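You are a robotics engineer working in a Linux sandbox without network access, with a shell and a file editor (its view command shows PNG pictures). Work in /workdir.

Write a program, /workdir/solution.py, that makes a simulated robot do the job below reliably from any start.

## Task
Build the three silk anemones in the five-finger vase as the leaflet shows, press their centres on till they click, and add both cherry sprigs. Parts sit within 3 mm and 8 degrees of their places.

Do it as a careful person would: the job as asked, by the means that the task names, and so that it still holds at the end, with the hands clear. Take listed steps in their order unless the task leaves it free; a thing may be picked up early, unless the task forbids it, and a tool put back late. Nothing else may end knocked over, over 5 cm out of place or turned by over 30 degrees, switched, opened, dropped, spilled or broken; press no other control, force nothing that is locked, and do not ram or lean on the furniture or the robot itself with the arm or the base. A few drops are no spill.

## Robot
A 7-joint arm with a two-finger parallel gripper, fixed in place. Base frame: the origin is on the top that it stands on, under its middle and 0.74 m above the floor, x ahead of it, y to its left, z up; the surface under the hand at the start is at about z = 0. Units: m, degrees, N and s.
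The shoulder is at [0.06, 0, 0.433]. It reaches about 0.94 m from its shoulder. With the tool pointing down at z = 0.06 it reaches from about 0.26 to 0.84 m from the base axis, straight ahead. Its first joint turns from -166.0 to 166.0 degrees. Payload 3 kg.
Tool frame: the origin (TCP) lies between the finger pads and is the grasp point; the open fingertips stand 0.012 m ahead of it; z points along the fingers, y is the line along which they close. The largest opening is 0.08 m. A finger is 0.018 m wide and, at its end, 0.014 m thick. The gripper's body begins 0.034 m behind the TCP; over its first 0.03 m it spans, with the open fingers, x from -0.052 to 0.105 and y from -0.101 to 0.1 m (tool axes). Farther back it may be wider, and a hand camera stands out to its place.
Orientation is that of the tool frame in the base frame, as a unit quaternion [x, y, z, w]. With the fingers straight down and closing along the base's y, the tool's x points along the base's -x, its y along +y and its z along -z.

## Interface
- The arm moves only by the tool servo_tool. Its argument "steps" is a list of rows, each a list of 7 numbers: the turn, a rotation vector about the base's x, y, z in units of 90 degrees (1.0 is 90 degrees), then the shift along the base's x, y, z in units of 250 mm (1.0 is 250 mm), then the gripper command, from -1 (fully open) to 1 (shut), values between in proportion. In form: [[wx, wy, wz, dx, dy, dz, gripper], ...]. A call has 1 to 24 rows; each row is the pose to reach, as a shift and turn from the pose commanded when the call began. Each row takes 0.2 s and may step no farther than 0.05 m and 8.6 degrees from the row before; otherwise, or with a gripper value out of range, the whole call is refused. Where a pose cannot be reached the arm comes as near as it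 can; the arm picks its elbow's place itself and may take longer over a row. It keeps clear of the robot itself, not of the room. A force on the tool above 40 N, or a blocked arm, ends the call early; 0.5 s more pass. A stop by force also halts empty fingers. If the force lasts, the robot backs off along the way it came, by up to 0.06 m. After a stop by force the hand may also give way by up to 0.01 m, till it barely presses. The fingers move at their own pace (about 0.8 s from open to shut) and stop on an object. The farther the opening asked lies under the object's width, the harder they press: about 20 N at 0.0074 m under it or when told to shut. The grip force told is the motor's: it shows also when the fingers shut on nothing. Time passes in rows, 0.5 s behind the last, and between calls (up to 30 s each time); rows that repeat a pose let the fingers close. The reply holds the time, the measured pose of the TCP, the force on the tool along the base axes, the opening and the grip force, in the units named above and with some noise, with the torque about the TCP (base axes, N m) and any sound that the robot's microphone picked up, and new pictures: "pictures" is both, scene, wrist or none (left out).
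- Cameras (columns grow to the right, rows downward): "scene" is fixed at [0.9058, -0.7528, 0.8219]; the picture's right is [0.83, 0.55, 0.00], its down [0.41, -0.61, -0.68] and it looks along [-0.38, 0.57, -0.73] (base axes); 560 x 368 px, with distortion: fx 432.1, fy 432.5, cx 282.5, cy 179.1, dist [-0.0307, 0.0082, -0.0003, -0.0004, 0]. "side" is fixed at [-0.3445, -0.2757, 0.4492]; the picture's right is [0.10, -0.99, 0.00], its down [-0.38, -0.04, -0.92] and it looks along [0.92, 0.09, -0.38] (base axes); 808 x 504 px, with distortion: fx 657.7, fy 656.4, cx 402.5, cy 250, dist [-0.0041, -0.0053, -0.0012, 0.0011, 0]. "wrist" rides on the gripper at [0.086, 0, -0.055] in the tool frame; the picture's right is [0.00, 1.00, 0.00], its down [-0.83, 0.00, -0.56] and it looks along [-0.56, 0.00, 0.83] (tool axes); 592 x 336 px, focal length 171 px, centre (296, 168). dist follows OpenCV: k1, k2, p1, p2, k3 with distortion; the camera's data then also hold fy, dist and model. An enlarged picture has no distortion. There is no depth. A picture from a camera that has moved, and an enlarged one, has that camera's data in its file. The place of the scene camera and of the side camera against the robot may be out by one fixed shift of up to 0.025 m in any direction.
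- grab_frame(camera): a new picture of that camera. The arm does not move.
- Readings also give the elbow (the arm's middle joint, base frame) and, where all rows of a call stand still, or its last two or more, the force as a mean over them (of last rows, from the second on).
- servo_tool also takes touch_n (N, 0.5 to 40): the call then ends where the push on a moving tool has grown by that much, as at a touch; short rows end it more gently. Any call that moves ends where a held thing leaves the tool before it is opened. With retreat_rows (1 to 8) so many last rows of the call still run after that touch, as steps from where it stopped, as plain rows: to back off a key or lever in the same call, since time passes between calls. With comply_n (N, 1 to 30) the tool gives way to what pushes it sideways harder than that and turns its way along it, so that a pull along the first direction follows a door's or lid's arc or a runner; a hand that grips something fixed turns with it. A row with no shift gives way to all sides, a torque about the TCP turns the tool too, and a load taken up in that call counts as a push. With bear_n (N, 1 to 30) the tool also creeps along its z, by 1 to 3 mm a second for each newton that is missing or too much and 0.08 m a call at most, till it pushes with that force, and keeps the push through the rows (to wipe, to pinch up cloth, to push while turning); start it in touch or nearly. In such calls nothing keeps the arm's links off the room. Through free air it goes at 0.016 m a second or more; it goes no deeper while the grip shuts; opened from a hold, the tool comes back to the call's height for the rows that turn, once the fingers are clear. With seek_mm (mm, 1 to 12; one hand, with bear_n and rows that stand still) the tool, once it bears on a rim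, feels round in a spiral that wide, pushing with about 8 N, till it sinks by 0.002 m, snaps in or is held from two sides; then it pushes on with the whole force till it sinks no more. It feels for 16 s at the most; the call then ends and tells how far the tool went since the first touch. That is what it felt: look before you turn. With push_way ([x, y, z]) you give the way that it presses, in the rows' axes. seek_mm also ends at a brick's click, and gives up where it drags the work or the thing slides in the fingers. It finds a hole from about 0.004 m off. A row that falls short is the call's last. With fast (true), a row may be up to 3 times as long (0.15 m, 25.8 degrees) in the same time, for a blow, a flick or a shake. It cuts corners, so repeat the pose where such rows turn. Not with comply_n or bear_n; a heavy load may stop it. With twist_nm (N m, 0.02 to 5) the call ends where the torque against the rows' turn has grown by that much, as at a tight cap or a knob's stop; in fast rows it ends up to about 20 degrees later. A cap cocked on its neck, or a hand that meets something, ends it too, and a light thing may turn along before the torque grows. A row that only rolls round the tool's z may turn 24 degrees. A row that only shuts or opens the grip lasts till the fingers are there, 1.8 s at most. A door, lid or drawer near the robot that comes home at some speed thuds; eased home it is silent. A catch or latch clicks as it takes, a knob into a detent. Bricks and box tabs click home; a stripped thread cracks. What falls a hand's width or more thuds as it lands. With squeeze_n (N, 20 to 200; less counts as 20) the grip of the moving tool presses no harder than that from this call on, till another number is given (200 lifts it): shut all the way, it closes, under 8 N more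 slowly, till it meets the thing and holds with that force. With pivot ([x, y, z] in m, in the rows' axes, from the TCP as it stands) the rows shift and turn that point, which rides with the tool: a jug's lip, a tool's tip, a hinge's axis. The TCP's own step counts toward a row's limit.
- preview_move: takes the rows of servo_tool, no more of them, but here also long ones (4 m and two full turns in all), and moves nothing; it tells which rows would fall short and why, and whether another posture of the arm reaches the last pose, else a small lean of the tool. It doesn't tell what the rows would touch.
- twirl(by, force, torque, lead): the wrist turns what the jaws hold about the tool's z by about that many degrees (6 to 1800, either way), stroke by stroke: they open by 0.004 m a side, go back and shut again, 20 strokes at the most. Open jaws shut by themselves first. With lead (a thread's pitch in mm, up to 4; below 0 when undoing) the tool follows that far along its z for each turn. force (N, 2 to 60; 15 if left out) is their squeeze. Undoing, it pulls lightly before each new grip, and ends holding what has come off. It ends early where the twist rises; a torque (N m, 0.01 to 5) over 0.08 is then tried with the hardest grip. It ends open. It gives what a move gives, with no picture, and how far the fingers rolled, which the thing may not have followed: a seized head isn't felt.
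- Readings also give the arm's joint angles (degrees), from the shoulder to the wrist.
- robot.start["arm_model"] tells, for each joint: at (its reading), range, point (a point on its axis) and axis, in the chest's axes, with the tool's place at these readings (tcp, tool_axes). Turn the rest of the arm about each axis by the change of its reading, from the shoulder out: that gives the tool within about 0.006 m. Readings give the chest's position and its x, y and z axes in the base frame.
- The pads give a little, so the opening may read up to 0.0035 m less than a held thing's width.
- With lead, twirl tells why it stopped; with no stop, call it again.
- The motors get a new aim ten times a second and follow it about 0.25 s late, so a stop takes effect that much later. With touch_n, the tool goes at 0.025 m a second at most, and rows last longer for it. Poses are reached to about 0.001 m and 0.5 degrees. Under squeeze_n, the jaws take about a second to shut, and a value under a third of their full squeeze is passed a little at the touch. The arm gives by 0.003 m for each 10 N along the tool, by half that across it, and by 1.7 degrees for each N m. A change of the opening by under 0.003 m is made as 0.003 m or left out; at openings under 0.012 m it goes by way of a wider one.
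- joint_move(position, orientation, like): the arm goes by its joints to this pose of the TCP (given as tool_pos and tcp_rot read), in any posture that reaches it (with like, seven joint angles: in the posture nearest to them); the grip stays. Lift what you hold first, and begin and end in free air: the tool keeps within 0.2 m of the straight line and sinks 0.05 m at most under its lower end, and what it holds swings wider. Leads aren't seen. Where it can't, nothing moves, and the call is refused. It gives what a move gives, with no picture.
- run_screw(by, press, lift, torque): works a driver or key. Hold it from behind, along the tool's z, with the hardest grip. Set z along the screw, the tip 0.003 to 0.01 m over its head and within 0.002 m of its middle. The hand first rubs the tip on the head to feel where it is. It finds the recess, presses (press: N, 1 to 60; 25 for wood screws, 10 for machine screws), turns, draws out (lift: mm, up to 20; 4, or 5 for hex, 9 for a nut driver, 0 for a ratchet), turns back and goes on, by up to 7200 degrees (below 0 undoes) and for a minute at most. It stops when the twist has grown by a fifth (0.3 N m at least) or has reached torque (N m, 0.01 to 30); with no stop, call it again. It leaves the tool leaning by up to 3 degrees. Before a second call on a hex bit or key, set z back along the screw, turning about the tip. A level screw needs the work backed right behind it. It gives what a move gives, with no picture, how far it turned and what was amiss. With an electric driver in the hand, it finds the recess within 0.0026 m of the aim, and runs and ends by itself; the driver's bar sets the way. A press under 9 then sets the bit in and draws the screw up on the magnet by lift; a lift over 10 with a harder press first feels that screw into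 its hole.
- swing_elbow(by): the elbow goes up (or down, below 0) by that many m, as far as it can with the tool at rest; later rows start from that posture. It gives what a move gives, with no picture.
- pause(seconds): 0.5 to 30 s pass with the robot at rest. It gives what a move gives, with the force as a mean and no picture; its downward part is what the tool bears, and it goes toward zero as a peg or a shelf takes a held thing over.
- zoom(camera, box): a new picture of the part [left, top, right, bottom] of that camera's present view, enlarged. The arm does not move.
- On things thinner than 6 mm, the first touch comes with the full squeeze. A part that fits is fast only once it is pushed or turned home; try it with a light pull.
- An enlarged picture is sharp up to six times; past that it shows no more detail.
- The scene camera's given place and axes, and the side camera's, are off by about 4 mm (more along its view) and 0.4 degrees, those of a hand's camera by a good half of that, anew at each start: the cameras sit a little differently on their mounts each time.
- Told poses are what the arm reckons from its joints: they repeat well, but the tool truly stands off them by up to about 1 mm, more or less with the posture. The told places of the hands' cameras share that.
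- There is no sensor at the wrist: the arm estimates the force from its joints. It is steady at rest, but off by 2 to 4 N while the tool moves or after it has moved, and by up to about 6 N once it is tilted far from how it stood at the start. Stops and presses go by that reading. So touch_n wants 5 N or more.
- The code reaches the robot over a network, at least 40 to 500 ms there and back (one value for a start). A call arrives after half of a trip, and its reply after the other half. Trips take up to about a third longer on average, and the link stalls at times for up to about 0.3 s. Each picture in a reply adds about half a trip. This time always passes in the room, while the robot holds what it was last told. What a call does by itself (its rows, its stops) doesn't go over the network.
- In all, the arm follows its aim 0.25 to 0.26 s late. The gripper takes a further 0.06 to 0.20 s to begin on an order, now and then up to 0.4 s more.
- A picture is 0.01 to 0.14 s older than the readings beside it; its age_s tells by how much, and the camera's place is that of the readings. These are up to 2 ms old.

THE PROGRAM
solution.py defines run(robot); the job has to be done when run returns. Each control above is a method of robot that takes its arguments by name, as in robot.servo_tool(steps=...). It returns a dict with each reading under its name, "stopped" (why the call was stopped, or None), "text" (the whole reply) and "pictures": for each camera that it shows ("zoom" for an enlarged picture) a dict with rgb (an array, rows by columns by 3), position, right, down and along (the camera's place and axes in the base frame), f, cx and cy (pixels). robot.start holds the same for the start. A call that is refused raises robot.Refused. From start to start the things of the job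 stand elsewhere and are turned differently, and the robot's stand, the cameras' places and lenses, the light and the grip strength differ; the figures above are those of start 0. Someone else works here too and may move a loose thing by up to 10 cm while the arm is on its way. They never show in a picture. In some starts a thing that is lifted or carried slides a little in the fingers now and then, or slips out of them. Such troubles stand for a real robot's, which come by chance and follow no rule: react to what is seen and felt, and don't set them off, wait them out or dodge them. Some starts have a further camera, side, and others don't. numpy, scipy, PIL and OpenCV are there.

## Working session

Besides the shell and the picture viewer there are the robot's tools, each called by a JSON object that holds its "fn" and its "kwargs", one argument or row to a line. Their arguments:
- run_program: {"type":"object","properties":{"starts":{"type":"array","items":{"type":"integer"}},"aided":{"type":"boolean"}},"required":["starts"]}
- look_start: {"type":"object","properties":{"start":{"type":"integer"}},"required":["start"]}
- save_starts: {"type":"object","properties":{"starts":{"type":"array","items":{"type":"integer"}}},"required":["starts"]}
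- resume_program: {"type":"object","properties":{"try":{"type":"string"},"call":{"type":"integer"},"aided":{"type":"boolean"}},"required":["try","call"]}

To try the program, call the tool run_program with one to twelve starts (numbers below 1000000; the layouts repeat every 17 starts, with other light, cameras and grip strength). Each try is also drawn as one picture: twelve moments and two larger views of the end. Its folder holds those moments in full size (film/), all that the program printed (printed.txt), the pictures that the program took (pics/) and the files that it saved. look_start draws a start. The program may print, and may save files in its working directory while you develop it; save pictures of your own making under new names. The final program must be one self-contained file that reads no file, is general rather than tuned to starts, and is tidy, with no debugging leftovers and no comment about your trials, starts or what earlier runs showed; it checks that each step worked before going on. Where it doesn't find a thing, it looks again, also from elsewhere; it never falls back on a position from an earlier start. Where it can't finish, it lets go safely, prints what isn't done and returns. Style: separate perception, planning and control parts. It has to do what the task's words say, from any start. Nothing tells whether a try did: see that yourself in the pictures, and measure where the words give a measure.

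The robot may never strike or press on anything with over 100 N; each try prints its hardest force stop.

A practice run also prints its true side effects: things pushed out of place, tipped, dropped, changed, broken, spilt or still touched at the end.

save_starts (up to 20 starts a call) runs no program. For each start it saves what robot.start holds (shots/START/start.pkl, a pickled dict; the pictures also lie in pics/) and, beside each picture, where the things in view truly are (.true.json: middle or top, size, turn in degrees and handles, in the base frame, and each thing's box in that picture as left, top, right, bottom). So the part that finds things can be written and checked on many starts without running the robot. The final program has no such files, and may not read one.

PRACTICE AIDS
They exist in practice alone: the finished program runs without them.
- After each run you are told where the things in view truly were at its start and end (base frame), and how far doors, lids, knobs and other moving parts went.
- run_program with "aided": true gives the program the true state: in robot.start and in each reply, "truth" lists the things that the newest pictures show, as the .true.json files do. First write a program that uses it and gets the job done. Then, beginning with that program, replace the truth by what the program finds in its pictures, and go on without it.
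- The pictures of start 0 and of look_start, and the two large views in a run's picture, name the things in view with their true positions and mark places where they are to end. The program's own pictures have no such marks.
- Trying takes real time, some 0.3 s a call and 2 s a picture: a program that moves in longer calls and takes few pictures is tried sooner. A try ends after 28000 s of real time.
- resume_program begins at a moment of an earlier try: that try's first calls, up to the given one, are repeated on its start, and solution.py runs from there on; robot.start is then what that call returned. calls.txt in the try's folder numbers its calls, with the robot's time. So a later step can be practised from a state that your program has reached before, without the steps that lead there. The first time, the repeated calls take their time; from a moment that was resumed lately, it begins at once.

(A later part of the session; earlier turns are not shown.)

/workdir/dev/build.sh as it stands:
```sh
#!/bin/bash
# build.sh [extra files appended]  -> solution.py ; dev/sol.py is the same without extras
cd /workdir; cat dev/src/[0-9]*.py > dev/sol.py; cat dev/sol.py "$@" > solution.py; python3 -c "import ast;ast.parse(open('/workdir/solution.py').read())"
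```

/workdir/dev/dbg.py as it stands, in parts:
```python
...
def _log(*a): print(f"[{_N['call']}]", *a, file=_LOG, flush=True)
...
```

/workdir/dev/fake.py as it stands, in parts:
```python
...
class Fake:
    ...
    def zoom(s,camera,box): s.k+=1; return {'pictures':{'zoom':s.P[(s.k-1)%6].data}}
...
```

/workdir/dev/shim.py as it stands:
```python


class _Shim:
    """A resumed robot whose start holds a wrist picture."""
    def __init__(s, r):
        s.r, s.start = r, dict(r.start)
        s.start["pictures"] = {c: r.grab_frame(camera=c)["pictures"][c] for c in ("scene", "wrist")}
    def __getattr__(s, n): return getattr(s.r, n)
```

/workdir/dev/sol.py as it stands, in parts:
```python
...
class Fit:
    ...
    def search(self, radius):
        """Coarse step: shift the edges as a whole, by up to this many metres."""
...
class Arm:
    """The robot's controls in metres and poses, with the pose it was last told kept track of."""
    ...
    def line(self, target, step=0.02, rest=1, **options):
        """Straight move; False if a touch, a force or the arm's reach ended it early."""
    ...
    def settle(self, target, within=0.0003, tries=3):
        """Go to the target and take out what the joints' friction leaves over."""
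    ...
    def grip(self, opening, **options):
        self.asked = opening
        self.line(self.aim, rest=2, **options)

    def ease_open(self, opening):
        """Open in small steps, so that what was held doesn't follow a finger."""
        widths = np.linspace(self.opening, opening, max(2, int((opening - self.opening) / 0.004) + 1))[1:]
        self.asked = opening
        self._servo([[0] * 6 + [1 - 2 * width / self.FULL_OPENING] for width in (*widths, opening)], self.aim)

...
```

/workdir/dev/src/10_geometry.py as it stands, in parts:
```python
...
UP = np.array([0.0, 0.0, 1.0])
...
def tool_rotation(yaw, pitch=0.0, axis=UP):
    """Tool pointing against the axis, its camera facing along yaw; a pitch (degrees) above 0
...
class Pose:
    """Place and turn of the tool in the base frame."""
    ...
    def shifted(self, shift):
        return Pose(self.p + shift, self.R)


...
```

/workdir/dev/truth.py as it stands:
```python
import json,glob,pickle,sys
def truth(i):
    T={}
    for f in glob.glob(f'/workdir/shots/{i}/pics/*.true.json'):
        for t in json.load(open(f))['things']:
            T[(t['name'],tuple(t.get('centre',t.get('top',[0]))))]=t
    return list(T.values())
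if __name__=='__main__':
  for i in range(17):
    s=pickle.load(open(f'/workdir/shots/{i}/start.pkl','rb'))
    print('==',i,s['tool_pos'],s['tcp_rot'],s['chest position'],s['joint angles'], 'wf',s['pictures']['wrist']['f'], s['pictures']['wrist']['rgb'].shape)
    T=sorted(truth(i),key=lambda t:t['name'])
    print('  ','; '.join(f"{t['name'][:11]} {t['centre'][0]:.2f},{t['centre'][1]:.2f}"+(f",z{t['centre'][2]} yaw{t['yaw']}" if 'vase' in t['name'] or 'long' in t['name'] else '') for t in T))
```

{"fn": "run_program", "kwargs": {
  "starts": [20,21,22,26,32,33],
  "aided": true
}}

```text
start 20: the program ran to its end; ended at 909 s after 543 calls; force stops 0; side effects: none; picture: runs/040_start20/film.png
truly, at the start (base frame, m): five-finger vase middle [0.451, -0.011, 0.04], turned 95.0 degrees; short flower stem middle [0.177, -0.204, 0.065], turned 20.0 degrees; calyx middle [0.298, -0.323, 0.005], turned -109.0 degrees; large petal ring middle [0.776, -0.167, 0.009], turned -113.0 degrees; small petal ring middle [0.55, -0.08, 0.008], turned 34.0 degrees; long flower stem middle [0.301, -0.159, 0.083], turned 20.0 degrees; calyx middle [0.349, -0.073, 0.005], turned 171.0 degrees; large petal ring middle [0.551, -0.211, 0.009], turned -157.0 degrees; small petal ring middle [0.424, -0.167, 0.008], turned 7.0 degrees; short flower stem middle [0.218, -0.189, 0.065], turned 20.0 degrees; calyx middle [0.207, -0.267, 0.005], turned -12.0 degrees; large petal ring middle [0.387, -0.312, 0.009], turned -149.0 degrees; small petal ring middle [0.637, -0.308, 0.008], turned -49.0 degrees; cherry blossom sprig middle [0.342, -0.144, 0.063], turned 20.0 degrees; cherry blossom sprig middle [0.259, -0.174, 0.063], turned 20.0 degrees; flower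 centre middle [0.326, 0.001, 0.01], turned -124.0 degrees
truly, at the end (base frame, m): five-finger vase middle [0.451, -0.011, 0.04], turned 95.0 degrees; short flower stem middle [0.442, 0.082, 0.106], turned 34.0 degrees; calyx middle [0.461, -0.115, 0.142], turned -81.0 degrees; large petal ring middle [0.461, -0.119, 0.155], turned -134.0 degrees; small petal ring middle [0.462, -0.119, 0.158], turned 44.0 degrees; long flower stem middle [0.451, -0.011, 0.126], turned 23.0 degrees; calyx middle [0.451, -0.011, 0.182], turned 162.0 degrees; large petal ring middle [0.451, -0.011, 0.196], turned -87.0 degrees; small petal ring middle [0.451, -0.152, 0.008], turned 7.0 degrees; short flower stem middle [0.46, -0.103, 0.106], turned 5.0 degrees; calyx middle [0.441, 0.093, 0.142], turned 85.0 degrees; large petal ring middle [0.441, 0.097, 0.155], turned -48.0 degrees; small petal ring middle [0.441, 0.098, 0.158], turned 27.0 degrees; cherry blossom sprig middle [0.455, -0.057, 0.105], turned -85.0 degrees; cherry blossom sprig middle [0.447, 0.036, 0.105], turned 126.0 degrees; flower centre middle [0.326, 0.001, 0.01], turned -124.0 degrees
Not done: the white small ring for tube 3: it isn't to be seen.
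Not done: the centre for tube 3: the part under it is lacking.

start 21: the program ran to its end; ended at 619 s after 508 calls; force stops 0; side effects: none; picture: runs/040_start21/film.png
truly, at the start (base frame, m): five-finger vase middle [0.524, 0.069, 0.04], turned -89.0 degrees; short flower stem middle [0.234, 0.014, 0.065], turned 0.0 degrees; calyx middle [0.334, 0.136, 0.005], turned -132.0 degrees; large petal ring middle [0.53, -0.134, 0.009], turned 62.0 degrees; small petal ring middle [0.797, 0.07, 0.008], turned -19.0 degrees; long flower stem middle [0.366, 0.014, 0.083], turned 0.0 degrees; calyx middle [0.401, -0.047, 0.005], turned 44.0 degrees; large petal ring middle [0.741, -0.072, 0.009], turned -73.0 degrees; small petal ring middle [0.635, -0.186, 0.008], turned -16.0 degrees; short flower stem middle [0.278, 0.014, 0.065], turned 0.0 degrees; calyx middle [0.242, -0.127, 0.005], turned 87.0 degrees; large petal ring middle [0.884, -0.168, 0.009], turned -155.0 degrees; small petal ring middle [0.866, 0.02, 0.008], turned -88.0 degrees; cherry blossom sprig middle [0.41, 0.014, 0.063], turned 0.0 degrees; cherry blossom sprig middle [0.322, 0.014, 0.063], turned 0.0 degrees; flower centre middle [0.391, -0.098, 0.01], turned 17.0 degrees
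truly, at the end (base frame, m): five-finger vase middle [0.524, 0.069, 0.04], turned -89.0 degrees; short flower stem middle [0.522, 0.162, 0.106], turned -37.0 degrees; calyx middle [0.525, -0.035, 0.142], turned 161.0 degrees; large petal ring middle [0.525, -0.039, 0.155], turned 38.0 degrees; small petal ring middle [0.525, -0.04, 0.158], turned -57.0 degrees; long flower stem middle [0.524, 0.069, 0.126], turned -13.0 degrees; calyx middle [0.524, 0.069, 0.182], turned 104.0 degrees; large petal ring middle [0.524, 0.07, 0.196], turned -63.0 degrees; small petal ring middle [0.523, 0.069, 0.199], turned 6.0 degrees; short flower stem middle [0.525, -0.023, 0.106], turned 1.0 degrees; calyx middle [0.522, 0.173, 0.142], turned 120.0 degrees; large petal ring middle [0.522, 0.177, 0.156], turned -113.0 degrees; small petal ring middle [0.521, 0.17, 0.172], turned -20.0 degrees; cherry blossom sprig middle [0.524, 0.023, 0.105], turned -120.0 degrees; cherry blossom sprig middle [0.523, 0.115, 0.106], turned 73.0 degrees; flower centre middle [0.525, -0.041, 0.165], turned -73.0 degrees
Not done: the blue small ring for tube 5: it isn't to be seen.
Not done: the centre for tube 5: the part under it is lacking.

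start 22: the program ran to its end; ended at 709 s after 546 calls; force stops 0; side effects: fl blue inner on the floor; picture: runs/040_start22/film.png
truly, at the start (base frame, m): five-finger vase middle [0.572, 0.391, 0.04], turned -49.0 degrees; short flower stem middle [0.181, 0.083, 0.065], turned 30.0 degrees; calyx middle [0.318, 0.044, 0.005], turned 102.0 degrees; large petal ring middle [0.689, 0.421, 0.009], turned -98.0 degrees; small petal ring middle [0.686, 0.248, 0.008], turned -158.0 degrees; long flower stem middle [0.296, 0.148, 0.083], turned 30.0 degrees; calyx middle [0.44, 0.047, 0.005], turned -94.0 degrees; large petal ring middle [0.579, 0.541, 0.009], turned -59.0 degrees; small petal ring middle [0.338, 0.278, 0.008], turned 43.0 degrees; short flower stem middle [0.22, 0.104, 0.065], turned 30.0 degrees; calyx middle [0.299, 0.334, 0.005], turned -136.0 degrees; large petal ring middle [0.61, 0.2, 0.009], turned 40.0 degrees; small petal ring middle [0.782, 0.344, 0.008], turned 53.0 degrees; cherry blossom sprig middle [0.334, 0.169, 0.063], turned 30.0 degrees; cherry blossom sprig middle [0.258, 0.126, 0.063], turned 30.0 degrees; flower centre middle [0.327, -0.09, 0.01], turned -104.0 degrees
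truly, at the end (base frame, m): five-finger vase middle [0.572, 0.391, 0.04], turned -49.0 degrees; short flower stem middle [0.511, 0.46, 0.106], turned 30.0 degrees; calyx middle [0.572, 0.391, 0.182], turned 121.0 degrees; large petal ring middle [0.643, 0.31, 0.156], turned -128.0 degrees; small petal ring middle [0.643, 0.31, 0.159], turned -128.0 degrees; long flower stem middle [0.572, 0.391, 0.126], turned 9.0 degrees; calyx middle [0.504, 0.468, 0.142], turned -22.0 degrees; large petal ring middle [0.572, 0.391, 0.196], turned -109.0 degrees; small petal ring middle [0.572, 0.391, 0.199], turned 32.0 degrees; short flower stem middle [0.633, 0.321, 0.106], turned 89.0 degrees; calyx middle [0.64, 0.313, 0.142], turned -170.0 degrees; large petal ring middle [0.502, 0.471, 0.156], turned 86.0 degrees; small petal ring middle [1.027, 0.248, -0.732], turned 21.0 degrees; cherry blossom sprig middle [0.603, 0.356, 0.105], turned 11.0 degrees; cherry blossom sprig middle [0.541, 0.425, 0.105], turned 101.0 degrees; flower centre middle [0.572, 0.391, 0.206], turned -44.0 degrees
Not done: the blue small ring for tube 5: it isn't to be seen.
Not done: the centre for tube 5: the part under it is lacking.

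start 26: the program ran to its end; ended at 651 s after 482 calls; force stops 0; side effects: none; picture: runs/040_start26/film.png
truly, at the start (base frame, m): five-finger vase middle [0.439, -0.241, 0.04], turned -9.0 degrees; short flower stem middle [0.092, -0.161, 0.065], turned -1.0 degrees; calyx middle [0.285, -0.36, 0.005], turned 35.0 degrees; large petal ring middle [0.672, -0.285, 0.009], turned 131.0 degrees; small petal ring middle [0.796, -0.104, 0.008], turned 151.0 degrees; long flower stem middle [0.224, -0.163, 0.083], turned -1.0 degrees; calyx middle [0.284, -0.303, 0.005], turned 5.0 degrees; large petal ring middle [0.79, -0.262, 0.009], turned -111.0 degrees; small petal ring middle [0.576, -0.402, 0.008], turned -72.0 degrees; short flower stem middle [0.136, -0.161, 0.065], turned -1.0 degrees; calyx middle [0.339, -0.116, 0.005], turned 26.0 degrees; large petal ring middle [0.393, -0.367, 0.009], turned -87.0 degrees; small petal ring middle [0.423, -0.075, 0.008], turned -43.0 degrees; cherry blossom sprig middle [0.268, -0.164, 0.063], turned -1.0 degrees; cherry blossom sprig middle [0.18, -0.162, 0.063], turned -1.0 degrees; flower centre middle [0.233, -0.03, 0.01], turned -40.0 degrees
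truly, at the end (base frame, m): five-finger vase middle [0.439, -0.241, 0.04], turned -9.0 degrees; short flower stem middle [0.53, -0.256, 0.106], turned 58.0 degrees; calyx middle [0.336, -0.224, 0.142], turned 97.0 degrees; large petal ring middle [0.545, -0.258, 0.155], turned 128.0 degrees; small petal ring middle [0.546, -0.258, 0.158], turned 148.0 degrees; long flower stem middle [0.439, -0.241, 0.126], turned -1.0 degrees; calyx middle [0.541, -0.257, 0.142], turned 35.0 degrees; large petal ring middle [0.439, -0.241, 0.196], turned -119.0 degrees; small petal ring middle [0.439, -0.241, 0.199], turned -77.0 degrees; short flower stem middle [0.347, -0.226, 0.106], turned 10.0 degrees; calyx middle [0.439, -0.24, 0.182], turned -3.0 degrees; large petal ring middle [0.333, -0.224, 0.156], turned -29.0 degrees; small petal ring middle [0.332, -0.224, 0.158], turned -63.0 degrees; cherry blossom sprig middle [0.393, -0.233, 0.105], turned -129.0 degrees; cherry blossom sprig middle [0.484, -0.248, 0.106], turned 17.0 degrees; flower centre middle [0.439, -0.241, 0.206], turned -82.0 degrees
Done: three anemones and two sprigs stand in the vase.

start 32: the program ran to its end; ended at 744 s after 481 calls; force stops 0; side effects: none; picture: runs/040_start32/film.png
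truly, at the start (base frame, m): five-finger vase middle [0.518, -0.197, 0.04], turned 92.0 degrees; short flower stem middle [0.202, -0.087, 0.065], turned -2.0 degrees; calyx middle [0.204, -0.268, 0.005], turned -54.0 degrees; large petal ring middle [0.804, -0.042, 0.009], turned 76.0 degrees; small petal ring middle [0.784, -0.195, 0.008], turned -163.0 degrees; long flower stem middle [0.334, -0.091, 0.083], turned -2.0 degrees; calyx middle [0.17, -0.323, 0.005], turned 99.0 degrees; large petal ring middle [0.701, -0.308, 0.009], turned -153.0 degrees; small petal ring middle [0.613, -0.296, 0.008], turned 94.0 degrees; short flower stem middle [0.246, -0.088, 0.065], turned -2.0 degrees; calyx middle [0.449, -0.021, 0.005], turned -33.0 degrees; large petal ring middle [0.64, -0.103, 0.009], turned -134.0 degrees; small petal ring middle [0.83, -0.128, 0.008], turned 2.0 degrees; cherry blossom sprig middle [0.378, -0.092, 0.063], turned -2.0 degrees; cherry blossom sprig middle [0.29, -0.089, 0.063], turned -2.0 degrees; flower centre middle [0.343, -0.23, 0.01], turned 26.0 degrees
truly, at the end (base frame, m): five-finger vase middle [0.518, -0.197, 0.04], turned 92.0 degrees; short flower stem middle [0.514, -0.105, 0.106], turned -13.0 degrees; calyx middle [0.518, -0.197, 0.182], turned -34.0 degrees; large petal ring middle [0.522, -0.305, 0.156], turned 36.0 degrees; small petal ring middle [0.522, -0.306, 0.158], turned 168.0 degrees; long flower stem middle [0.518, -0.197, 0.126], turned -39.0 degrees; calyx middle [0.513, -0.094, 0.142], turned -171.0 degrees; large petal ring middle [0.518, -0.197, 0.196], turned -147.0 degrees; small petal ring middle [0.518, -0.197, 0.199], turned 123.0 degrees; short flower stem middle [0.521, -0.29, 0.106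], turned -11.0 degrees; calyx middle [0.521, -0.301, 0.142], turned -127.0 degrees; large petal ring middle [0.513, -0.09, 0.156], turned -164.0 degrees; small petal ring middle [0.513, -0.089, 0.158], turned 62.0 degrees; cherry blossom sprig middle [0.52, -0.244, 0.105], turned -57.0 degrees; cherry blossom sprig middle [0.516, -0.151, 0.106], turned 83.0 degrees; flower centre middle [0.522, -0.307, 0.165], turned 26.0 degrees
Done: three anemones and two sprigs stand in the vase.

start 33: the program ran to its end; ended at 746 s after 510 calls; force stops 0; side effects: none; picture: runs/040_start33/film.png
truly, at the start (base frame, m): five-finger vase middle [0.485, 0.23, 0.04], turned -128.0 degrees; short flower stem middle [0.178, 0.106, 0.065], turned 41.0 degrees; calyx middle [0.291, 0.369, 0.005], turned 99.0 degrees; large petal ring middle [0.753, 0.411, 0.009], turned 48.0 degrees; small petal ring middle [0.685, 0.273, 0.008], turned -66.0 degrees; long flower stem middle [0.278, 0.193, 0.083], turned 41.0 degrees; calyx middle [0.314, 0.052, 0.005], turned -118.0 degrees; large petal ring middle [0.365, 0.296, 0.009], turned 8.0 degrees; small petal ring middle [0.612, 0.16, 0.008], turned 47.0 degrees; short flower stem middle [0.211, 0.135, 0.065], turned 41.0 degrees; calyx middle [0.308, -0.072, 0.005], turned 52.0 degrees; large petal ring middle [0.613, 0.505, 0.009], turned 91.0 degrees; small petal ring middle [0.58, 0.382, 0.008], turned -7.0 degrees; cherry blossom sprig middle [0.311, 0.222, 0.063], turned 41.0 degrees; cherry blossom sprig middle [0.244, 0.164, 0.063], turned 41.0 degrees; flower centre middle [0.475, 0.099, 0.01], turned -149.0 degrees
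truly, at the end (base frame, m): five-finger vase middle [0.485, 0.23, 0.04], turned -128.0 degrees; short flower stem middle [0.543, 0.302, 0.106], turned 27.0 degrees; calyx middle [0.421, 0.148, 0.142], turned 119.0 degrees; large petal ring middle [0.419, 0.146, 0.156], turned -61.0 degrees; small petal ring middle [0.419, 0.145, 0.158], turned -80.0 degrees; long flower stem middle [0.485, 0.23, 0.126], turned 0.0 degrees; calyx middle [0.55, 0.311, 0.142], turned -167.0 degrees; large petal ring middle [0.485, 0.23, 0.196], turned 8.0 degrees; small petal ring middle [0.486, 0.23, 0.199], turned 57.0 degrees; short flower stem middle [0.428, 0.157, 0.106], turned 29.0 degrees; calyx middle [0.485, 0.23, 0.182], turned 109.0 degrees; large petal ring middle [0.552, 0.314, 0.156], turned -7.0 degrees; small petal ring middle [0.552, 0.315, 0.158], turned -76.0 degrees; cherry blossom sprig middle [0.457, 0.194, 0.105], turned 137.0 degrees; cherry blossom sprig middle [0.514, 0.266, 0.105], turned 90.0 degrees; flower centre middle [0.485, 0.23, 0.206], turned -77.0 degrees
Done: three anemones and two sprigs stand in the vase.
```

```bash
cd /workdir; python3 dev/rep.py 40 | cut -c1-1500
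```

```text
040_start20  
  0 short stem green: [65] slid 4.7 w 4.6 held [57.26 -0.63 91.95] [-0.53 0.01 -0.85];
  4 short stem green: [96] slid 5.2 w 4.8 held [40.46 -0.66 99.95] [-0.38 0. -0.93];
  2 small ring white: [331] pick Missing the white small ring isn't where it should be; [331] find white small ring [ 0.42 -0.17 0.01]; [337] look_again !!; [362] FALLEN small ring None 0.3; [362] look_again !!; [381] FALLEN small ring None 0.3; [381] find white small ring None; [381] look_again !!; [402] FALLEN small ring None 0.3; [402] look_again !!; [424] FALLEN small ring None 0.3; [424] take Lost it isn't to be seen; [424] GAVE UP it isn't to be seen;
040_start21  
  4 large ring blue: [224] slid 9.5 w 56.1 held [-14.37 3.5 16.99] [ 0.62 -0.18 -0.77];
  4 small ring blue: [300] ~ stopped: the held thing left the tool F [-0.7 -0.9 -2.9]; [301] check_hold Missing the blue small ring isn't where it should be; [305] sees_home false; [305] find blue small ring [0.52 0.17 0.19]; [309] look_again !!; [323] look_again !!; [336] find blue small ring None; [336] look_again !!; [348] look_again !!; [362] take Lost it isn't to be seen; [362] GAVE UP it isn't to be seen;
  low: sits_home<sees_home[85, 86]0.26
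040_start22  
  : [36] set_down red large ring; [41] find red large ring [0.48 0.27 0.01]; [49] FALLEN large ring (array([477.13, 272.56, 9. ]), array([0., 0., 1.])) 0.94; [49] shift Trouble the centre is out of the hand's reach;
  4 small ring blue: [325] ~ heard: thud | stopped: the held thing left the tool F [-1.4 1.7 4.6]; [326] ~ heard: thud F [-1.5 1.7 1.3]; [326] check_hold Missing the blue small ring isn't where it should be; [326] find blue small ring [0.79 0.34 0.23]; [330] look_again !!; [343] look_again !!; [357] find blue small ring None; [357] look_again !!; [369] look_again !!; [381] take Lost it isn't to be seen; [381] GAVE UP it isn't to be seen;
  2 small ring white: [384] pick Missing the white small ring isn't where it should be; [384] find white small ring [0.34 0.28 0.01]; [392] FALLEN small ring (array([366.1, 229.7, 8. ]), array([0., 0., 1.])) 0.89;
  low: m[116]0.05
040_start26  
040_start32  
  0 short stem green: [70] slid 5.9 w 4.7 held [58.31 0.56 91.8 ] [-0.54 -0. -0.84];
  4 short stem green: [96] slid 6.3 w 4.7 held [73.06 0.37 80.15] [-0.67 -0. -0.74];
  0 calyx green: [125] slid 4.5 w 25.1 held [-1.19 1.2 12.73] [ 0.02 -0.06 -1. ];
040_start33  
  4 large ring blue: [229] measure_entry false;
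  0 small ring red: [279] pick Missing the red small ring isn't where it should be; [279] find red small ring [0.68 0.27 0.01]; [288] FALLEN small ring (array([755.94, 328.36, 8. ]), array([0., 0., 1.])) 0.88;
  low: mouth<m_entry[29]0.40 pin<m_entry[64]0.28 m[78]0.06
```

```bash
cd /workdir/runs; sl(){ awk -v a=$2 -v b=$3 -F'[][]' '$2>=a && $2<=b' $1/log.txt | cut -c1-220; }; sl 040_start22 312 327; echo; sl 040_start21 284 306; echo; sl 040_start20 325 365; sed -n 318,328p 040_start22/calls.txt | cut -c1-200
```

```text
[314]   fit sits_home<sees_home [87] sup 0.98 vis 0.65 [ 0.17 -0.12  0.96] [0.36 1.17 0.  ]
[314] SEAT red small ring 0.96 1.2 0.98
[314] do_step 4 small ring blue cpu 45
[314] pick blue small ring [784.08 343.97   0.  ] pitch -30 cost 1.83 q [21. 76. -1. 52. 41. 48. 84.]
[318]   fit fit_part<measure [88] sup 0.96 vis 1.00 [-2.42  1.39  0.08] [0. 0. 0.]
[321]   fit fit_part<measure [89] sup 0.90 vis 1.00 [0.31 0.11 0.13] [0. 0. 0.]
[324] pick -> w 42.6 held [-13.59   0.18  23.66] [ 0.5   0.   -0.87]
[325]    ~ heard: thud | stopped: the held thing left the tool; the commanded pose is now the measured one F [-1.4  1.7  4.6]
[326]    ~ heard: thud F [-1.5  1.7  1.3]
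[326] !! check_hold Missing the blue small ring isn't where it should be
[326] find !! blue small ring [0.79 0.34 0.23]

[284]   fit fit_part<still_held [80] sup 0.91 vis 0.91 [-0.26 -0.2   0.22] [-0.11 -0.01  0.  ]
[285] DEPTH red small ring 0 6.9 7.0
[286]   fit fit_part<still_held [81] sup 0.79 vis 0.91 [-0.13 -0.53 -0.06] [-0.06 -0.13  0.  ]
[289]   fit sits_home<sees_home [82] sup 0.96 vis 0.60 [-0.12 -0.35  0.48] [ 0.61 -0.21  0.  ]
[289] SEAT red small ring 0.48 0.6 0.96
[289] do_step 4 small ring blue cpu 43
[289] pick blue small ring [868.45  18.69   0.  ] pitch -20 cost 0.11 q [   3.   71.   -2.   66.    3.   23. -180.]
[292]   fit fit_part<measure [83] sup 0.98 vis 1.00 [-2.52  0.19  0.03] [0. 0. 0.]
[295]   fit fit_part<measure [84] sup 0.97 vis 1.00 [ 0.26 -0.24 -0.07] [0. 0. 0.]
[298] pick -> w 44.7 held [-8.93  0.01 25.21] [ 0.34 -0.   -0.94]
[300]    ~ stopped: the held thing left the tool; the commanded pose is now the measured one F [-0.7 -0.9 -2.9]
[301] !! check_hold Missing the blue small ring isn't where it should be
[305]   fit sits_home<sees_home [85, 86] sup 0.26 vis 0.60 [-0.53  0.42 -3.99] [ 0.28 -0.59  0.  ] [0.28 0.24]
[305] SEAT blue small ring -3.99 0.6 0.26
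[305] !! sees_home false
[305] find !! blue small ring [0.52 0.17 0.19]

[327]   fit fit_part<measure [92] sup 0.82 vis 1.00 [ 0.11 -0.25  0.02] [0. 0. 0.]
[331] !! pick Missing the white small ring isn't where it should be
[331] find !! white small ring [ 0.42 -0.17  0.01]
[337] examine [ 450.69 -145.45    0.  ]
[337] look_again !!
[351] look_again -> centre [328.  -1.]; centre [ 241. -333.]; centre [  80. -331.]; sprig [ 260. -175.]; sprig [ 343. -145.]
[351] examine [ 443.9  -100.37    0.  ]
[351] examine [110.44  -6.71   0.  ]
[351] examine [ 277.46 -195.71    0.  ]
[362]   fit fit_part<fit_fallen [101, 102] sup 0.06 vis 0.83 [ 1.2   2.47 -0.21] [0.97 1.14 0.  ] [0.05 0.07]
[362]   fit fit_part<fit_fallen [101, 102] sup 0.09 vis 0.77 [ -2.16   1.85 -10.22] [ 1.85 -0.86  0.01] [0.09 0.08]
[362]   fit fit_part<fit_fallen [101, 102] sup 0.10 vis 0.56 [ -4.52   2.34 -14.81] [-1.18 -4.05  0.94] [0.11 0.09]
[362]   fit fit_part<fit_fallen [101, 102] sup 0.22 vis 0.12 [-0.37  8.92 -0.22] [-0.33  1.01 -0.34] [0.22 0.  ]
[362]   fit fit_part<fit_fallen [101, 102] sup 0.06 vis 0.12 [-0.11  8.25  0.02] [-1.89  0.44 -0.08] [0.06 0.  ]
[362]   fit fit_part<fit_fallen [101, 102] sup 0.00 vis 0.00 [-8.65  8.86 -9.98] [5.69 1.3  0.05] [0. 0.]
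[362]   fit fit_part<fit_fallen [101, 102] sup 0.00 vis 0.00 [-10.62   6.74 -10.38] [-20.19  -2.57  -6.47] [0. 0.]
[362]   fit fit_part<fit_fallen [101, 102] sup 0.08 vis 0.39 [-0.32  2.62  0.01] [-0.18 -2.9  -0.97] [0.   0.08]
[362]   fit fit_part<fit_fallen [101, 102] sup 0.04 vis 0.49 [ 0.53 -0.1   1.13] [ 1.33 -0.83 -0.06] [0.04 0.04]
[362]   fit fit_part<fit_fallen [101, 102] sup 0.05 vis 0.74 [ 4.02 -0.61  0.51] [-0.09  0.45  0.39] [0.06 0.05]
[362]   fit fit_part<fit_fallen [101, 102] sup 0.08 vis 0.71 [ -4.13  -0.02 -14.  ] [ 0.54 -0.98 -0.88] [0.08 0.08]
[362]   fit fit_part<fit_fallen [101, 102] sup 0.11 vis 0.29 [-2.84  4.47  2.41] [ 0.61  3.13 -2.11] [0.11 0.  ]
[362]   fit fit_part<fit_fallen [101, 102] sup 0.10 vis 0.43 [-0.28  2.72 -8.54] [ 0.22 -0.63  0.88] [0.11 0.07]
[362]   fit fit_part<fit_fallen [101, 102] sup 0.10 vis 0.39 [-5.15 -3.83 -1.18] [-4.76  0.    2.96] [0.  0.1]
[362]   fit fit_part<fit_fallen [101, 102] sup 0.11 vis 0.19 [-2.44 -1.62 -0.99] [ 1.8   1.41 -1.23] [0.02 0.11]
[362]   fit fit_part<fit_fallen [101, 102] sup 0.08 vis 0.19 [-0.61  6.34  0.91] [1.44 3.21 1.01] [0.08 0.  ]
[362]   fit fit_part<fit_fallen [101, 102] sup 0.10 vis 0.20 [-2.21  7.99 -9.78] [0.73 1.81 5.08] [0.17 0.08]
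[362]   fit fit_part<fit_fallen [101, 102] sup 0.08 vis 0.40 [-3.71 -0.76 -2.25] [-1.19  1.43  2.56] [0.   0.08]
[362]   fit fit_part<fit_fallen [101, 102] sup 0.00 vis 0.00 [ -0.74  11.64 -13.96] [-0.7  -1.9  -1.97] [0. 0.]
[362]   fit fit_part<fit_fallen [101, 102] sup 0.06 vis 0.69 [ -2.25  -1.58 -15.1 ] [-2.29 -0.99  3.87] [0.06 0.05]
[362]   fit fit_part<fit_fallen [101, 102] sup 0.05 vis 0.33 [-7.9   3.83  3.15] [0.1  0.09 0.39] [0.03 0.07]
[362]   fit fit_part<fit_fallen [101, 102] sup 0.06 vis 0.46 [-0.47  3.96  1.05] [ 3.77 -3.94  1.49] [0.   0.06]
[362]   fit fit_part<fit_fallen [101, 102] sup 0.08 vis 0.58 [ 0.87  2.69 -4.23] [ 0.85 -0.11  0.15] [0.08 0.08]
[362]   fit fit_part<fit_fallen [101, 102] sup 0.08 vis 1.00 [-1.28  3.5  -6.28] [-4.59 -1.74  3.03] [0.09 0.08]
[362]   fit fit_part<fit_fallen [101, 102] sup 0.04 vis 0.76 [ 1.39  2.93 -1.94] [ 0.61  1.01 -0.84] [0.03 0.06]
[362]   fit fit_part<fit_fallen [101, 102] sup 0.04 vis 0.43 [-0.12  9.01  3.12] [-0.32 -0.98  2.41] [0.04 0.  ]
[362]   fit fit_part<fit_fallen [101, 102] sup 0.07 vis 0.40 [ 0.72 -1.26 -0.93] [ 1.72  0.07 -3.7 ] [0.07 0.  ]
[362]   fit fit_part<fit_fallen [101, 102] sup 0.01 vis 0.04 [-0.13  0.01  0.09] [-0.34 -0.08  0.09] [0.01 0.  ]
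[362]   fit fit_part<fit_fallen [101, 102] sup 0.00 vis 0.00 [2.82 2.42 4.55] [-0.38 -1.   -4.28] [0. 0.]
[362]   fit fit_part<fit_fallen [101, 102] sup 0.04 vis 0.35 [-5.85  3.9  -4.68] [-5.54 -0.55 -4.72] [0.03 0.04]
[362]   fit fit_part<fit_fallen [101, 102] sup 0.05 vis 0.58 [-3.23  7.53 -3.32] [-3.2   1.55 -1.21] [0.1  0.03]
[362]   fit fit_part<fit_fallen [101, 102] sup 0.10 vis 1.00 [-2.17  2.87 -1.16] [ 0.83 -0.17 -0.03] [0.11 0.1 ]
[362]   fit fit_part<fit_fallen [101, 102] sup 0.05 vis 1.00 [0.2  1.76 2.03] [ 2.32 -0.8  -1.53] [0.04 0.06]
[362]   fit fit_part<fit_fallen [101, 102] sup 0.07 vis 1.00 [2.68 0.03 4.01] [-1.15  0.94  1.18] [0.05 0.09]
[362]   fit fit_part<fit_fallen [101, 102] sup 0.04 vis 0.77 [-8.95  7.   -0.99] [-1.18 -4.67  2.23] [0.04 0.03]
[362]   fit fit_part<fit_fallen [101, 102] sup 0.09 vis 0.60 [ 3.77 -2.22  0.7 ] [-3.77 -3.51  4.11] [0.1  0.05]
[362]   fit fit_part<fit_fallen [101, 102] sup 0.15 vis 0.66 [ 1.74 -4.34  3.82] [-1.96 -0.35  0.02] [0.15 0.14]
[362]   fit fit_part<fit_fallen [101, 102] sup 0.06 vis 0.47 [ -0.53  -2.11 -15.55] [-2.69 -2.82 -0.23] [0.07 0.06]
[362] FALLEN small ring None 0.3
[362] look_again !!
318 416.6 s zoom
319 417.6 s servo_tool
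320 419.5 s servo_tool
321 419.6 s zoom
322 420.8 s servo_tool
323 422.9 s servo_tool
324 424.7 s servo_tool
325 426.9 s joint_move
326 428.1 s servo_tool
327 429.3 s joint_move
328 429.4 s zoom
```

```bash
cd /workdir/runs; for d in 0[1-4]*; do [ -f $d/log.txt ] || continue; python3 - $d <<'E'
import sys,re
d=sys.argv[1]; L=open(d+'/log.txt').read().split('\n'); step=''; out=[]; npick=0; pk=0
for l in L:
    m=re.match(r'\[(\d+)\] (.*)',l)
    if not m: continue
    n,t=m.groups(); n=int(n)
    if t.startswith('do_step '): step=t[8:].split(' cpu')[0]
    if t.startswith('pick ->'): npick+=1; pk=n
    if 'left the tool' in t: out.append(f"SLIP {step} #{npick} +{n-pk}")
    m=re.search(r'slid (\S+)',t)
    if m and float(m[1])>6.4: out.append(f"slid {step} #{npick} {m[1]}")
    if 'pick Missing' in t: out.append(f"moved {step} #{npick}")
if npick>=8: print(d[:3],d[9:],npick,'; '.join(out))
E
done; cat ../dev/data.py
```

```text
012 3 8 
013 3 14 
015 3 10 moved 0 small ring red #9; moved 0 small ring red #9
015 4 14 SLIP 4 large ring blue #8 +19; moved 3 sprig None #14
015 6 14 moved 4 centre None #13
016 0 17 SLIP 0 centre None #12 +25
016 1 13 moved 2 calyx None #5
016 5 18 
016 7 8 moved 4 short stem None #2
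016 9 17 
022 15 14 moved  #9
022 3 14 moved  #5
022 9 15 
023 17 16 moved 0 calyx None #3; moved 3 sprig None #16
023 19 17 
023 23 17 moved 2 centre None #14; moved 2 centre None #14; moved 2 centre None #14
023 24 17 
023 27 17 
023 29 17 
023 30 18 
023 31 17 moved 2 centre None #14
023 33 16 SLIP 0 large ring red #6 +27
030 17 16 SLIP 0 large ring red #6 +27; moved 0 centre dark #12; moved 0 centre dark #12; moved 0 centre dark #12; moved 0 centre dark #12; moved 0 centre dark #12; moved 0 centre dark #12; moved 0 centre dark #12; moved 0 centre dark #12; moved 0 centre dark #12; moved 0 centre dark #12; moved 0 centre dark #12; moved 0 centre dark #12; moved 4 centre dark #12; moved 4 centre dark #12; moved 4 centre dark #12; moved 4 centre dark #12; moved 4 centre dark #12; slid 4 centre dark #13 7.7; moved 4 centre dark #13; moved 4 centre dark #13; moved 4 centre dark #13; moved 4 centre dark #13; moved 4 centre dark #13; moved 4 centre dark #13; moved 2 centre dark #13; moved 2 centre dark #13; moved 2 centre dark #13; moved 2 centre dark #13; moved 2 centre dark #13; moved 2 centre dark #13; moved 2 centre dark #13; moved 2 centre dark #13; moved 2 centre dark #13; slid 2 centre dark #14 8.7; slid 2 centre dark #14 24.8; moved 2 centre dark #14; moved 2 centre dark #14
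030 18 11 moved 2 large ring white #8; moved 2 large ring white #8; moved 2 large ring white #8; moved 2 large ring white #8; moved 2 large ring white #8; moved 2 large ring white #8; moved 2 large ring white #8; moved 2 large ring white #8; moved 2 large ring white #8; moved 2 large ring white #8; moved 2 large ring white #8; moved 2 large ring white #8; moved 0 centre dark #10; moved 0 centre dark #10; moved 0 centre dark #10; moved 0 centre dark #10; moved 0 centre dark #10; moved 0 centre dark #10; moved 0 centre dark #10; slid 0 centre dark #11 6.9; slid 0 centre dark #11 7.0; slid 0 centre dark #11 9.3; moved 0 centre dark #11; moved 0 centre dark #11
030 20 18 moved 0 centre dark #13; moved 0 centre dark #13; moved 0 centre dark #13; moved 0 centre dark #13; moved 0 centre dark #13; moved 0 centre dark #13; moved 0 centre dark #13; moved 0 centre dark #13; moved 0 centre dark #14; moved 0 centre dark #14; moved 0 centre dark #14; moved 4 centre dark #14; moved 4 centre dark #14; moved 4 centre dark #14; moved 4 centre dark #14; moved 4 centre dark #14; moved 4 centre dark #14; slid 4 centre dark #15 7.2; moved 2 centre dark #15; moved 2 centre dark #15; moved 2 centre dark #15; moved 2 centre dark #15; moved 2 centre dark #15; moved 2 centre dark #15; slid 2 centre dark #16 8.3; slid 2 centre dark #16 15.4; slid 1 sprig pink #17 7.5; slid 1 sprig pink #17 8.1
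030 21 15 slid 4 large ring blue #8 11.7; moved 0 centre dark #12; moved 0 centre dark #12; moved 0 centre dark #12; moved 0 centre dark #12; moved 0 centre dark #12; moved 4 centre dark #13; moved 4 centre dark #13; moved 4 centre dark #13; moved 4 centre dark #13; moved 4 centre dark #13; moved 4 centre dark #13; moved 4 centre dark #13; moved 4 centre dark #13; moved 4 centre dark #13; moved 4 centre dark #13; moved 4 centre dark #13; moved 4 centre dark #13; moved 2 centre dark #13; moved 2 centre dark #13; moved 2 centre dark #13; moved 2 centre dark #13; moved 2 centre dark #13; moved 2 centre dark #13; moved 2 centre dark #13; moved 2 centre dark #13; moved 2 centre dark #13; moved 2 centre dark #13; moved 2 centre dark #13; moved 2 centre dark #13
030 25 17 moved 0 calyx green #3; moved 0 centre dark #12; moved 0 centre dark #12; moved 0 centre dark #12; moved 0 centre dark #12; moved 0 centre dark #12; moved 0 centre dark #12; moved 0 centre dark #12; moved 0 centre dark #12; moved 0 centre dark #12; moved 0 centre dark #12; moved 0 centre dark #12; moved 0 centre dark #12; moved 4 centre dark #12; moved 4 centre dark #13; moved 4 centre dark #14; moved 4 centre dark #14; moved 4 centre dark #14; moved 4 centre dark #14; moved 4 centre dark #14; moved 4 centre dark #14; moved 4 centre dark #14; moved 4 centre dark #14; moved 2 centre dark #14; moved 2 centre dark #15; moved 2 centre dark #15; moved 2 centre dark #15; moved 2 centre dark #15; slid 1 sprig pink #17 8.6; slid 1 sprig pink #17 9.3
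030 28 21 slid 2 long stem green #1 18.1; moved 0 centre dark #12; moved 0 centre dark #12; moved 0 centre dark #12; moved 0 centre dark #12; slid 0 centre dark #13 7.5; slid 0 centre dark #13 31.4; moved 0 centre dark #13; moved 0 centre dark #13; slid 0 centre dark #14 6.6; moved 0 centre dark #14; moved 0 centre dark #14; moved 0 centre dark #14; moved 0 centre dark #14; slid 4 centre dark #15 7.9; slid 4 centre dark #15 25.6; moved 4 centre dark #15; moved 4 centre dark #15; slid 4 centre dark #16 7.1; slid 4 centre dark #16 17.0; slid 4 centre dark #17 7.6; moved 2 centre dark #18; moved 2 centre dark #18; moved 2 centre dark #18; moved 2 centre dark #18; moved 2 centre dark #18; moved 2 centre dark #18; moved 2 centre dark #18
034 17 17 
034 18 18 
034 20 16 
034 21 15 SLIP 2 long stem green #0 +37; moved 0 calyx green #3; slid 0 small ring red #10 7.7
034 25 17 
034 28 17 
040 20 15 moved 2 small ring white #11
040 21 16 slid 4 large ring blue #8 9.5; SLIP 4 small ring blue #11 +2
040 22 17 SLIP 4 small ring blue #12 +1; moved 2 small ring white #12
040 26 17 
040 32 17 
040 33 17 moved 0 small ring red #9
import pickle,glob,sys,numpy as np,cv2,importlib
sys.path.insert(0,'/workdir/dev')
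import sol as S
from truth import truth
def start(i): return pickle.load(open(f'/workdir/shots/{i}/start.pkl','rb'))
def survey(i):
    f=glob.glob(f'/workdir/runs/00[78]_start{i}/survey.pkl')[0]
    return [S.Picture(d,None,S.Pose(p,R),o) for d,p,R,o in pickle.load(open(f,'rb'))]
def table(i): return S.find_table([S.Picture(p) for k,p in start(i)['pictures'].items() if k!='side'])
def mont(ims,cols,scale=1,name='/workdir/dev/m.png'):
    ims=[cv2.resize(i,None,fx=scale,fy=scale,interpolation=cv2.INTER_AREA if scale<1 else cv2.INTER_CUBIC) if scale!=1 else i for i in ims]
    H=max(i.shape[0] for i in ims); W=max(i.shape[1] for i in ims)
    rows=(len(ims)+cols-1)//cols
    out=np.zeros((H*rows,W*cols,3),np.uint8)
    for k,i in enumerate(ims): out[k//cols*H:k//cols*H+i.shape[0],k%cols*W:k%cols*W+i.shape[1]]=i
    cv2.imwrite(name,out[:,:,::-1])
def dots(p,pts,im=None,col=(255,255,0),r=0):
    im=p.rgb.copy() if im is None else im
    for u,v in p.project(np.reshape(pts,(-1,3))):
        if abs(u)<1e4 and abs(v)<1e4: cv2.circle(im,(int(u),int(v)),r,col,1)
    return im
def old(f,err=None,opening=0.08):
    d=pickle.load(open('/workdir/runs/'+f+'.pkl','rb'))
    return S.Picture(d,err,S.Pose(np.array(d['tool_pos']),np.array(d['tool_R'])) if 'tool_R' in d else None,opening)
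def show(p,edges,k=1,im=None,col=(255,255,0)):
    im=cv2.resize(p.rgb,None,fx=k,fy=k,interpolation=cv2.INTER_CUBIC) if im is None else im
    for e in edges:
        for u,v in p.project(e.points)*k:
            if abs(u)<1e4 and abs(v)<1e4: cv2.circle(im,(int(u),int(v)),0 if k<2 else 1,(255,0,255) if e.rough else col,-1)
    return im
KINDS={k.name:k for k in (S.LONG_STEM,S.SHORT_STEM,S.SPRIG,S.CALYX,S.LARGE_RING,S.SMALL_RING,S.CENTRE)}
def rundir(run): return '/workdir/runs/'+run if isinstance(run,str) else glob.glob(f'/workdir/runs/{run:03d}_*')[0]
def pic(run,n):
    d,p,R,o,e,*c=pickle.load(open(rundir(run)+f'/p{n:03d}.pkl','rb'))
    d=dict(d); d['rgb']=cv2.imdecode(d['rgb'],1); return S.Picture(d,e,S.Pose(p,R),o,*c)
def job(run,call=None):
    import fake
    d=rundir(run); i=int(d.split('start')[1].split('_')[0])%17
    f=sorted(glob.glob(d+'/state*.pkl'))[-1] if call is None else d+f'/state{call:04d}.pkl'
    st=pickle.load(open(f,'rb')); j=S.Job(fake.Fake(i)); s=j.scene
    t=st['table']; s.table=S.Table(t['middle'],t['yaw'] if 'yaw' in t else np.arctan2(t['along'][1],t['along'][0]))
    for k,c in (('vase',S.Vase),('rack',S.Rack),('leaflet',S.Leaflet)): setattr(s,k,st[k] and c(*st[k]))
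    P=lambda p:S.Part(KINDS[p[0]],p[1],S.Spot(p[2],p[3]),p[4])
    s.loose=[P(p) for p in st['loose']]; s.stacks=[[P(p) for p in x] for x in st['stacks']]
    j.arm.camera_error=st['err']; j.arm.q=st['q']; j.arm.cast=st.get('cast'); return j
```

```bash
cd /workdir/runs; for d in 015* 016* 02[23]* 030_start21 030_start28 034* 040*; do [ -f $d/log.txt ] || continue; python3 - $d <<'E'
import sys,re
d=sys.argv[1]; L=open(d+'/log.txt').read().split('\n'); step=''; pk=''
for l in L:
    m=re.match(r'\[(\d+)\] (.*)',l)
    if not m: continue
    n,t=m.groups(); n=int(n)
    if t.startswith('do_step '): step=t[8:].split(' cpu')[0]
    if t.startswith('pick ->'): pk=t[8:]
    m=re.search(r'(?:slid|measure_held ->) (\d\S+) (w.*)',t)
    if m and float(m[1])>(6.4 if 'stem' in step else 3.5) and pk and not (d.startswith('030') and ('centre' in step or 'sprig' in step)): print(d[:3],d[9:],step,re.sub(' +',' ',pk),'=>',re.sub(' +',' ',m[2])); pk=''
E
done
```

```text
030 21 4 large ring blue w 57.1 held [-13.71 0.06 14.87] [ 0.64 -0. -0.77] => w 55.2 held [-17.01 3.89 16.88] [ 0.72 -0.17 -0.67]
030 28 2 long stem green w 4.1 held [ 25.12 0.61 140.48] [-0.17 -0. -0.98] => w 4.1 held [ 27.1 1.08 158. ] [-0.16 -0.01 -0.99]
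034 21 0 small ring red w 42.8 held [-0.05 -0.25 21.54] [-0. -0. -1.] => w 42.8 held [ 2.13 -1.38 23. ] [-0.01 0.03 -1. ]
040 21 4 large ring blue w 57.3 held [-12.94 -0. 15.17] [ 0.64 -0. -0.77] => w 56.1 held [-14.37 3.5 16.99] [ 0.62 -0.18 -0.77]
040 26 3 sprig pink w 18.2 held [ 19.6 0.68 110.78] [-0.18 -0. -0.98] => w 18.2 held [ 22.22 -0.75 110.38] [-0.2 0.01 -0.98]
040 32 0 calyx green w 25.1 held [ 0.19 -0.36 14.31] [-0. 0. -1.] => w 25.1 held [-1.19 1.2 12.73] [ 0.02 -0.06 -1. ]
040 33 4 calyx green w 26.6 held [-2.58 -0.13 15.23] [ 0.17 0. -0.99] => w 25.8 held [-3.99 -0.92 14.47] [ 0.13 0.05 -0.99]
```

```bash
cd /workdir; cat > dev/exp.py <<'E'

CASES = [(p, h) for p in (-10, -20, -30, -40) for h in (0.005, 0.0065, 0.008, 0.0095)]
OPEN, ZREST, N = 0.061, 0.0095, 15
def _exp(robot):
    arm = Arm(_Shim(robot)); R0 = arm.pose.R; rnd = np.random.default_rng(1)
    yaw0 = np.arctan2(-R0[1, 0], -R0[0, 0])
    def where():
        r = robot.zoom(camera="wrist", box=[150, 20, 450, 190])
        return min((np.array(o['centre']) for o in r['truth'] if 'petal' in o['name']), key=lambda c: np.linalg.norm((c - arm.pose.p)[:2]))
    def at(c, yaw, pitch, hold, dx=0.0):
        R = tool_rotation(yaw0 + np.radians(yaw), pitch); a = np.radians(pitch)
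        return Pose(c * [1, 1, 0] + UP * (hold + 0.012 * np.cos(a) + 0.009 * abs(np.sin(a))) + R[:, 0] * dx, R)
    c = where(); _log('yaw0', np.degrees(yaw0), c, np.degrees(arm.q))
    for k0, (pitch, hold) in enumerate(CASES):
        out = []
        for yaw in np.linspace(0, 70, N)[::1 - 2 * (k0 % 2)]:
            arm.settle(at(c, -yaw, pitch, hold, rnd.normal(0, 0.0004)), tries=1)
            arm.grip(0.0); w = arm.opening
            arm.ease_open(OPEN); c2 = where(); d = np.linalg.norm(c2 - c) * 1e3
            if d > 3: out.append(f"{yaw:.0f}/{w*1e3:.1f}:{d:.0f}")
            for k in range(6):
                if d < 4: break
                arm.line(arm.aim.shifted(UP * -(hold - 0.002)), step=0.003); arm.grip(0.08); arm.line(arm.aim.shifted(UP * 0.025)); c2 = where()
                if c2[2] < ZREST: arm.line(at(c2, -yaw, pitch, 0.03)); arm.grip(OPEN); break
                arm.line(at(c, -yaw, pitch, hold)); arm.grip(OPEN); out.append('!')
            c = c2
        _log(pitch, hold, *out)
_runjob = _exp
E
dev/build.sh dev/dbg.py dev/shim.py dev/exp.py; grep -n "def tool_rotation" -A12 dev/src/10_geometry.py
```

```text
55:def tool_rotation(yaw, pitch=0.0, axis=UP):
56-    """Tool pointing against the axis, its camera facing along yaw; a pitch (degrees) above 0
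57-    swings the fingers the way the camera faces."""
58-    yaw, pitch = np.broadcast_arrays(np.asarray(yaw, float), np.radians(pitch))
59-    spin = turn(yaw.reshape(-1, 1) * UP)
60-    lean = turn(pitch.reshape(-1, 1) * np.array([0.0, -1.0, 0.0]))
61-    result = frame_about(axis) @ spin @ np.diag([-1.0, 1.0, -1.0]) @ lean
62-    return result.reshape(yaw.shape + (3, 3))
63-
64-
65-@dataclass
66-class Pose:
67-    """Place and turn of the tool in the base frame."""
```

{"fn": "resume_program", "kwargs": {
  "try": "034_start21",
  "call": 291,
  "aided": true
}}

```text
start 21: the program ran to its end; ended at 1780 s after 1288 calls; force stops 0; side effects: fl white outer is still touched; picture: runs/041_start21/film.png
truly, at the start (base frame, m): five-finger vase middle [0.524, 0.069, 0.04], turned -89.0 degrees; short flower stem middle [0.234, 0.014, 0.065], turned 0.0 degrees; calyx middle [0.334, 0.136, 0.005], turned -132.0 degrees; large petal ring middle [0.53, -0.134, 0.009], turned 62.0 degrees; small petal ring middle [0.797, 0.07, 0.008], turned -19.0 degrees; long flower stem middle [0.366, 0.014, 0.083], turned 0.0 degrees; calyx middle [0.401, -0.047, 0.005], turned 44.0 degrees; large petal ring middle [0.741, -0.072, 0.009], turned -73.0 degrees; small petal ring middle [0.635, -0.186, 0.008], turned -16.0 degrees; short flower stem middle [0.278, 0.014, 0.065], turned 0.0 degrees; calyx middle [0.242, -0.127, 0.005], turned 87.0 degrees; large petal ring middle [0.884, -0.168, 0.009], turned -155.0 degrees; small petal ring middle [0.866, 0.02, 0.008], turned -88.0 degrees; cherry blossom sprig middle [0.41, 0.014, 0.063], turned 0.0 degrees; cherry blossom sprig middle [0.322, 0.014, 0.063], turned 0.0 degrees; flower centre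 middle [0.391, -0.098, 0.01], turned 17.0 degrees
truly, at the end (base frame, m): five-finger vase middle [0.506, 0.067, 0.046], turned -82.0 degrees; short flower stem middle [0.477, 0.156, 0.109], turned -23.0 degrees; calyx middle [0.495, -0.039, 0.145], turned 134.0 degrees; large petal ring middle [0.501, -0.067, 0.009], turned -72.0 degrees; small petal ring middle [0.767, 0.062, 0.008], turned -15.0 degrees; long flower stem middle [0.483, 0.066, 0.13], turned 9.0 degrees; calyx middle [0.467, 0.066, 0.184], turned 92.0 degrees; large petal ring middle [0.462, 0.066, 0.198], turned -98.0 degrees; small petal ring middle [0.635, -0.186, 0.008], turned -16.0 degrees; short flower stem middle [0.503, -0.027, 0.11], turned 8.0 degrees; calyx middle [0.466, 0.166, 0.144], turned 71.0 degrees; large petal ring middle [0.462, 0.17, 0.157], turned -85.0 degrees; small petal ring middle [0.866, 0.02, 0.008], turned -88.0 degrees; cherry blossom sprig middle [0.411, 0.013, 0.063], turned 0.0 degrees; cherry blossom sprig middle [0.323, 0.013, 0.063], turned 0.0 degrees; flower centre middle [0.391, -0.098, 0.01], turned 17.0 degrees
```

```bash
cd /workdir/runs; grep -v '~' 041_start21/log.txt | cut -c1-200 | head -30; grep -c '~' 041_start21/log.txt;  grep '~' 041_start21/log.txt | head -3 | cut -c1-200
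```

```text
[2] yaw0 -160.0768887190647 [0.8  0.07 0.01] [   5.8   73.    -0.7   62.8    0.9   44.4 -194.9]
[82] -10 0.005 0/43.0:8 ! ! !
[141] -10 0.0065
[211] -10 0.008 30/43.9:4 65/44.1:6
[279] -10 0.0095 70/43.0:9 !
[339] -20 0.005
[414] -20 0.0065 70/43.3:4 35/43.9:4 30/43.0:4
[484] -20 0.008 10/44.7:8 50/44.7:7
[549] -20 0.0095 0/44.1:8
[608] -30 0.005 35/43.9:3 70/43.3:4
[666] -30 0.0065
[725] -30 0.008
[783] -30 0.0095
[841] -40 0.005
[899] -40 0.0065
[957] -40 0.008
[1030] -40 0.0095 50/44.7:7 15/44.7:7 10/44.7:8
55
[550]    ~ the forearm leant on something, up to 6 N F [-0.3  0.  -1.3]
[551]    ~ the forearm leant on something, up to 8 N F [ 0.5  0.  -1. ]
[552]    ~ the forearm leant on something, up to 8 N F [0.5 0.  0.7]
```

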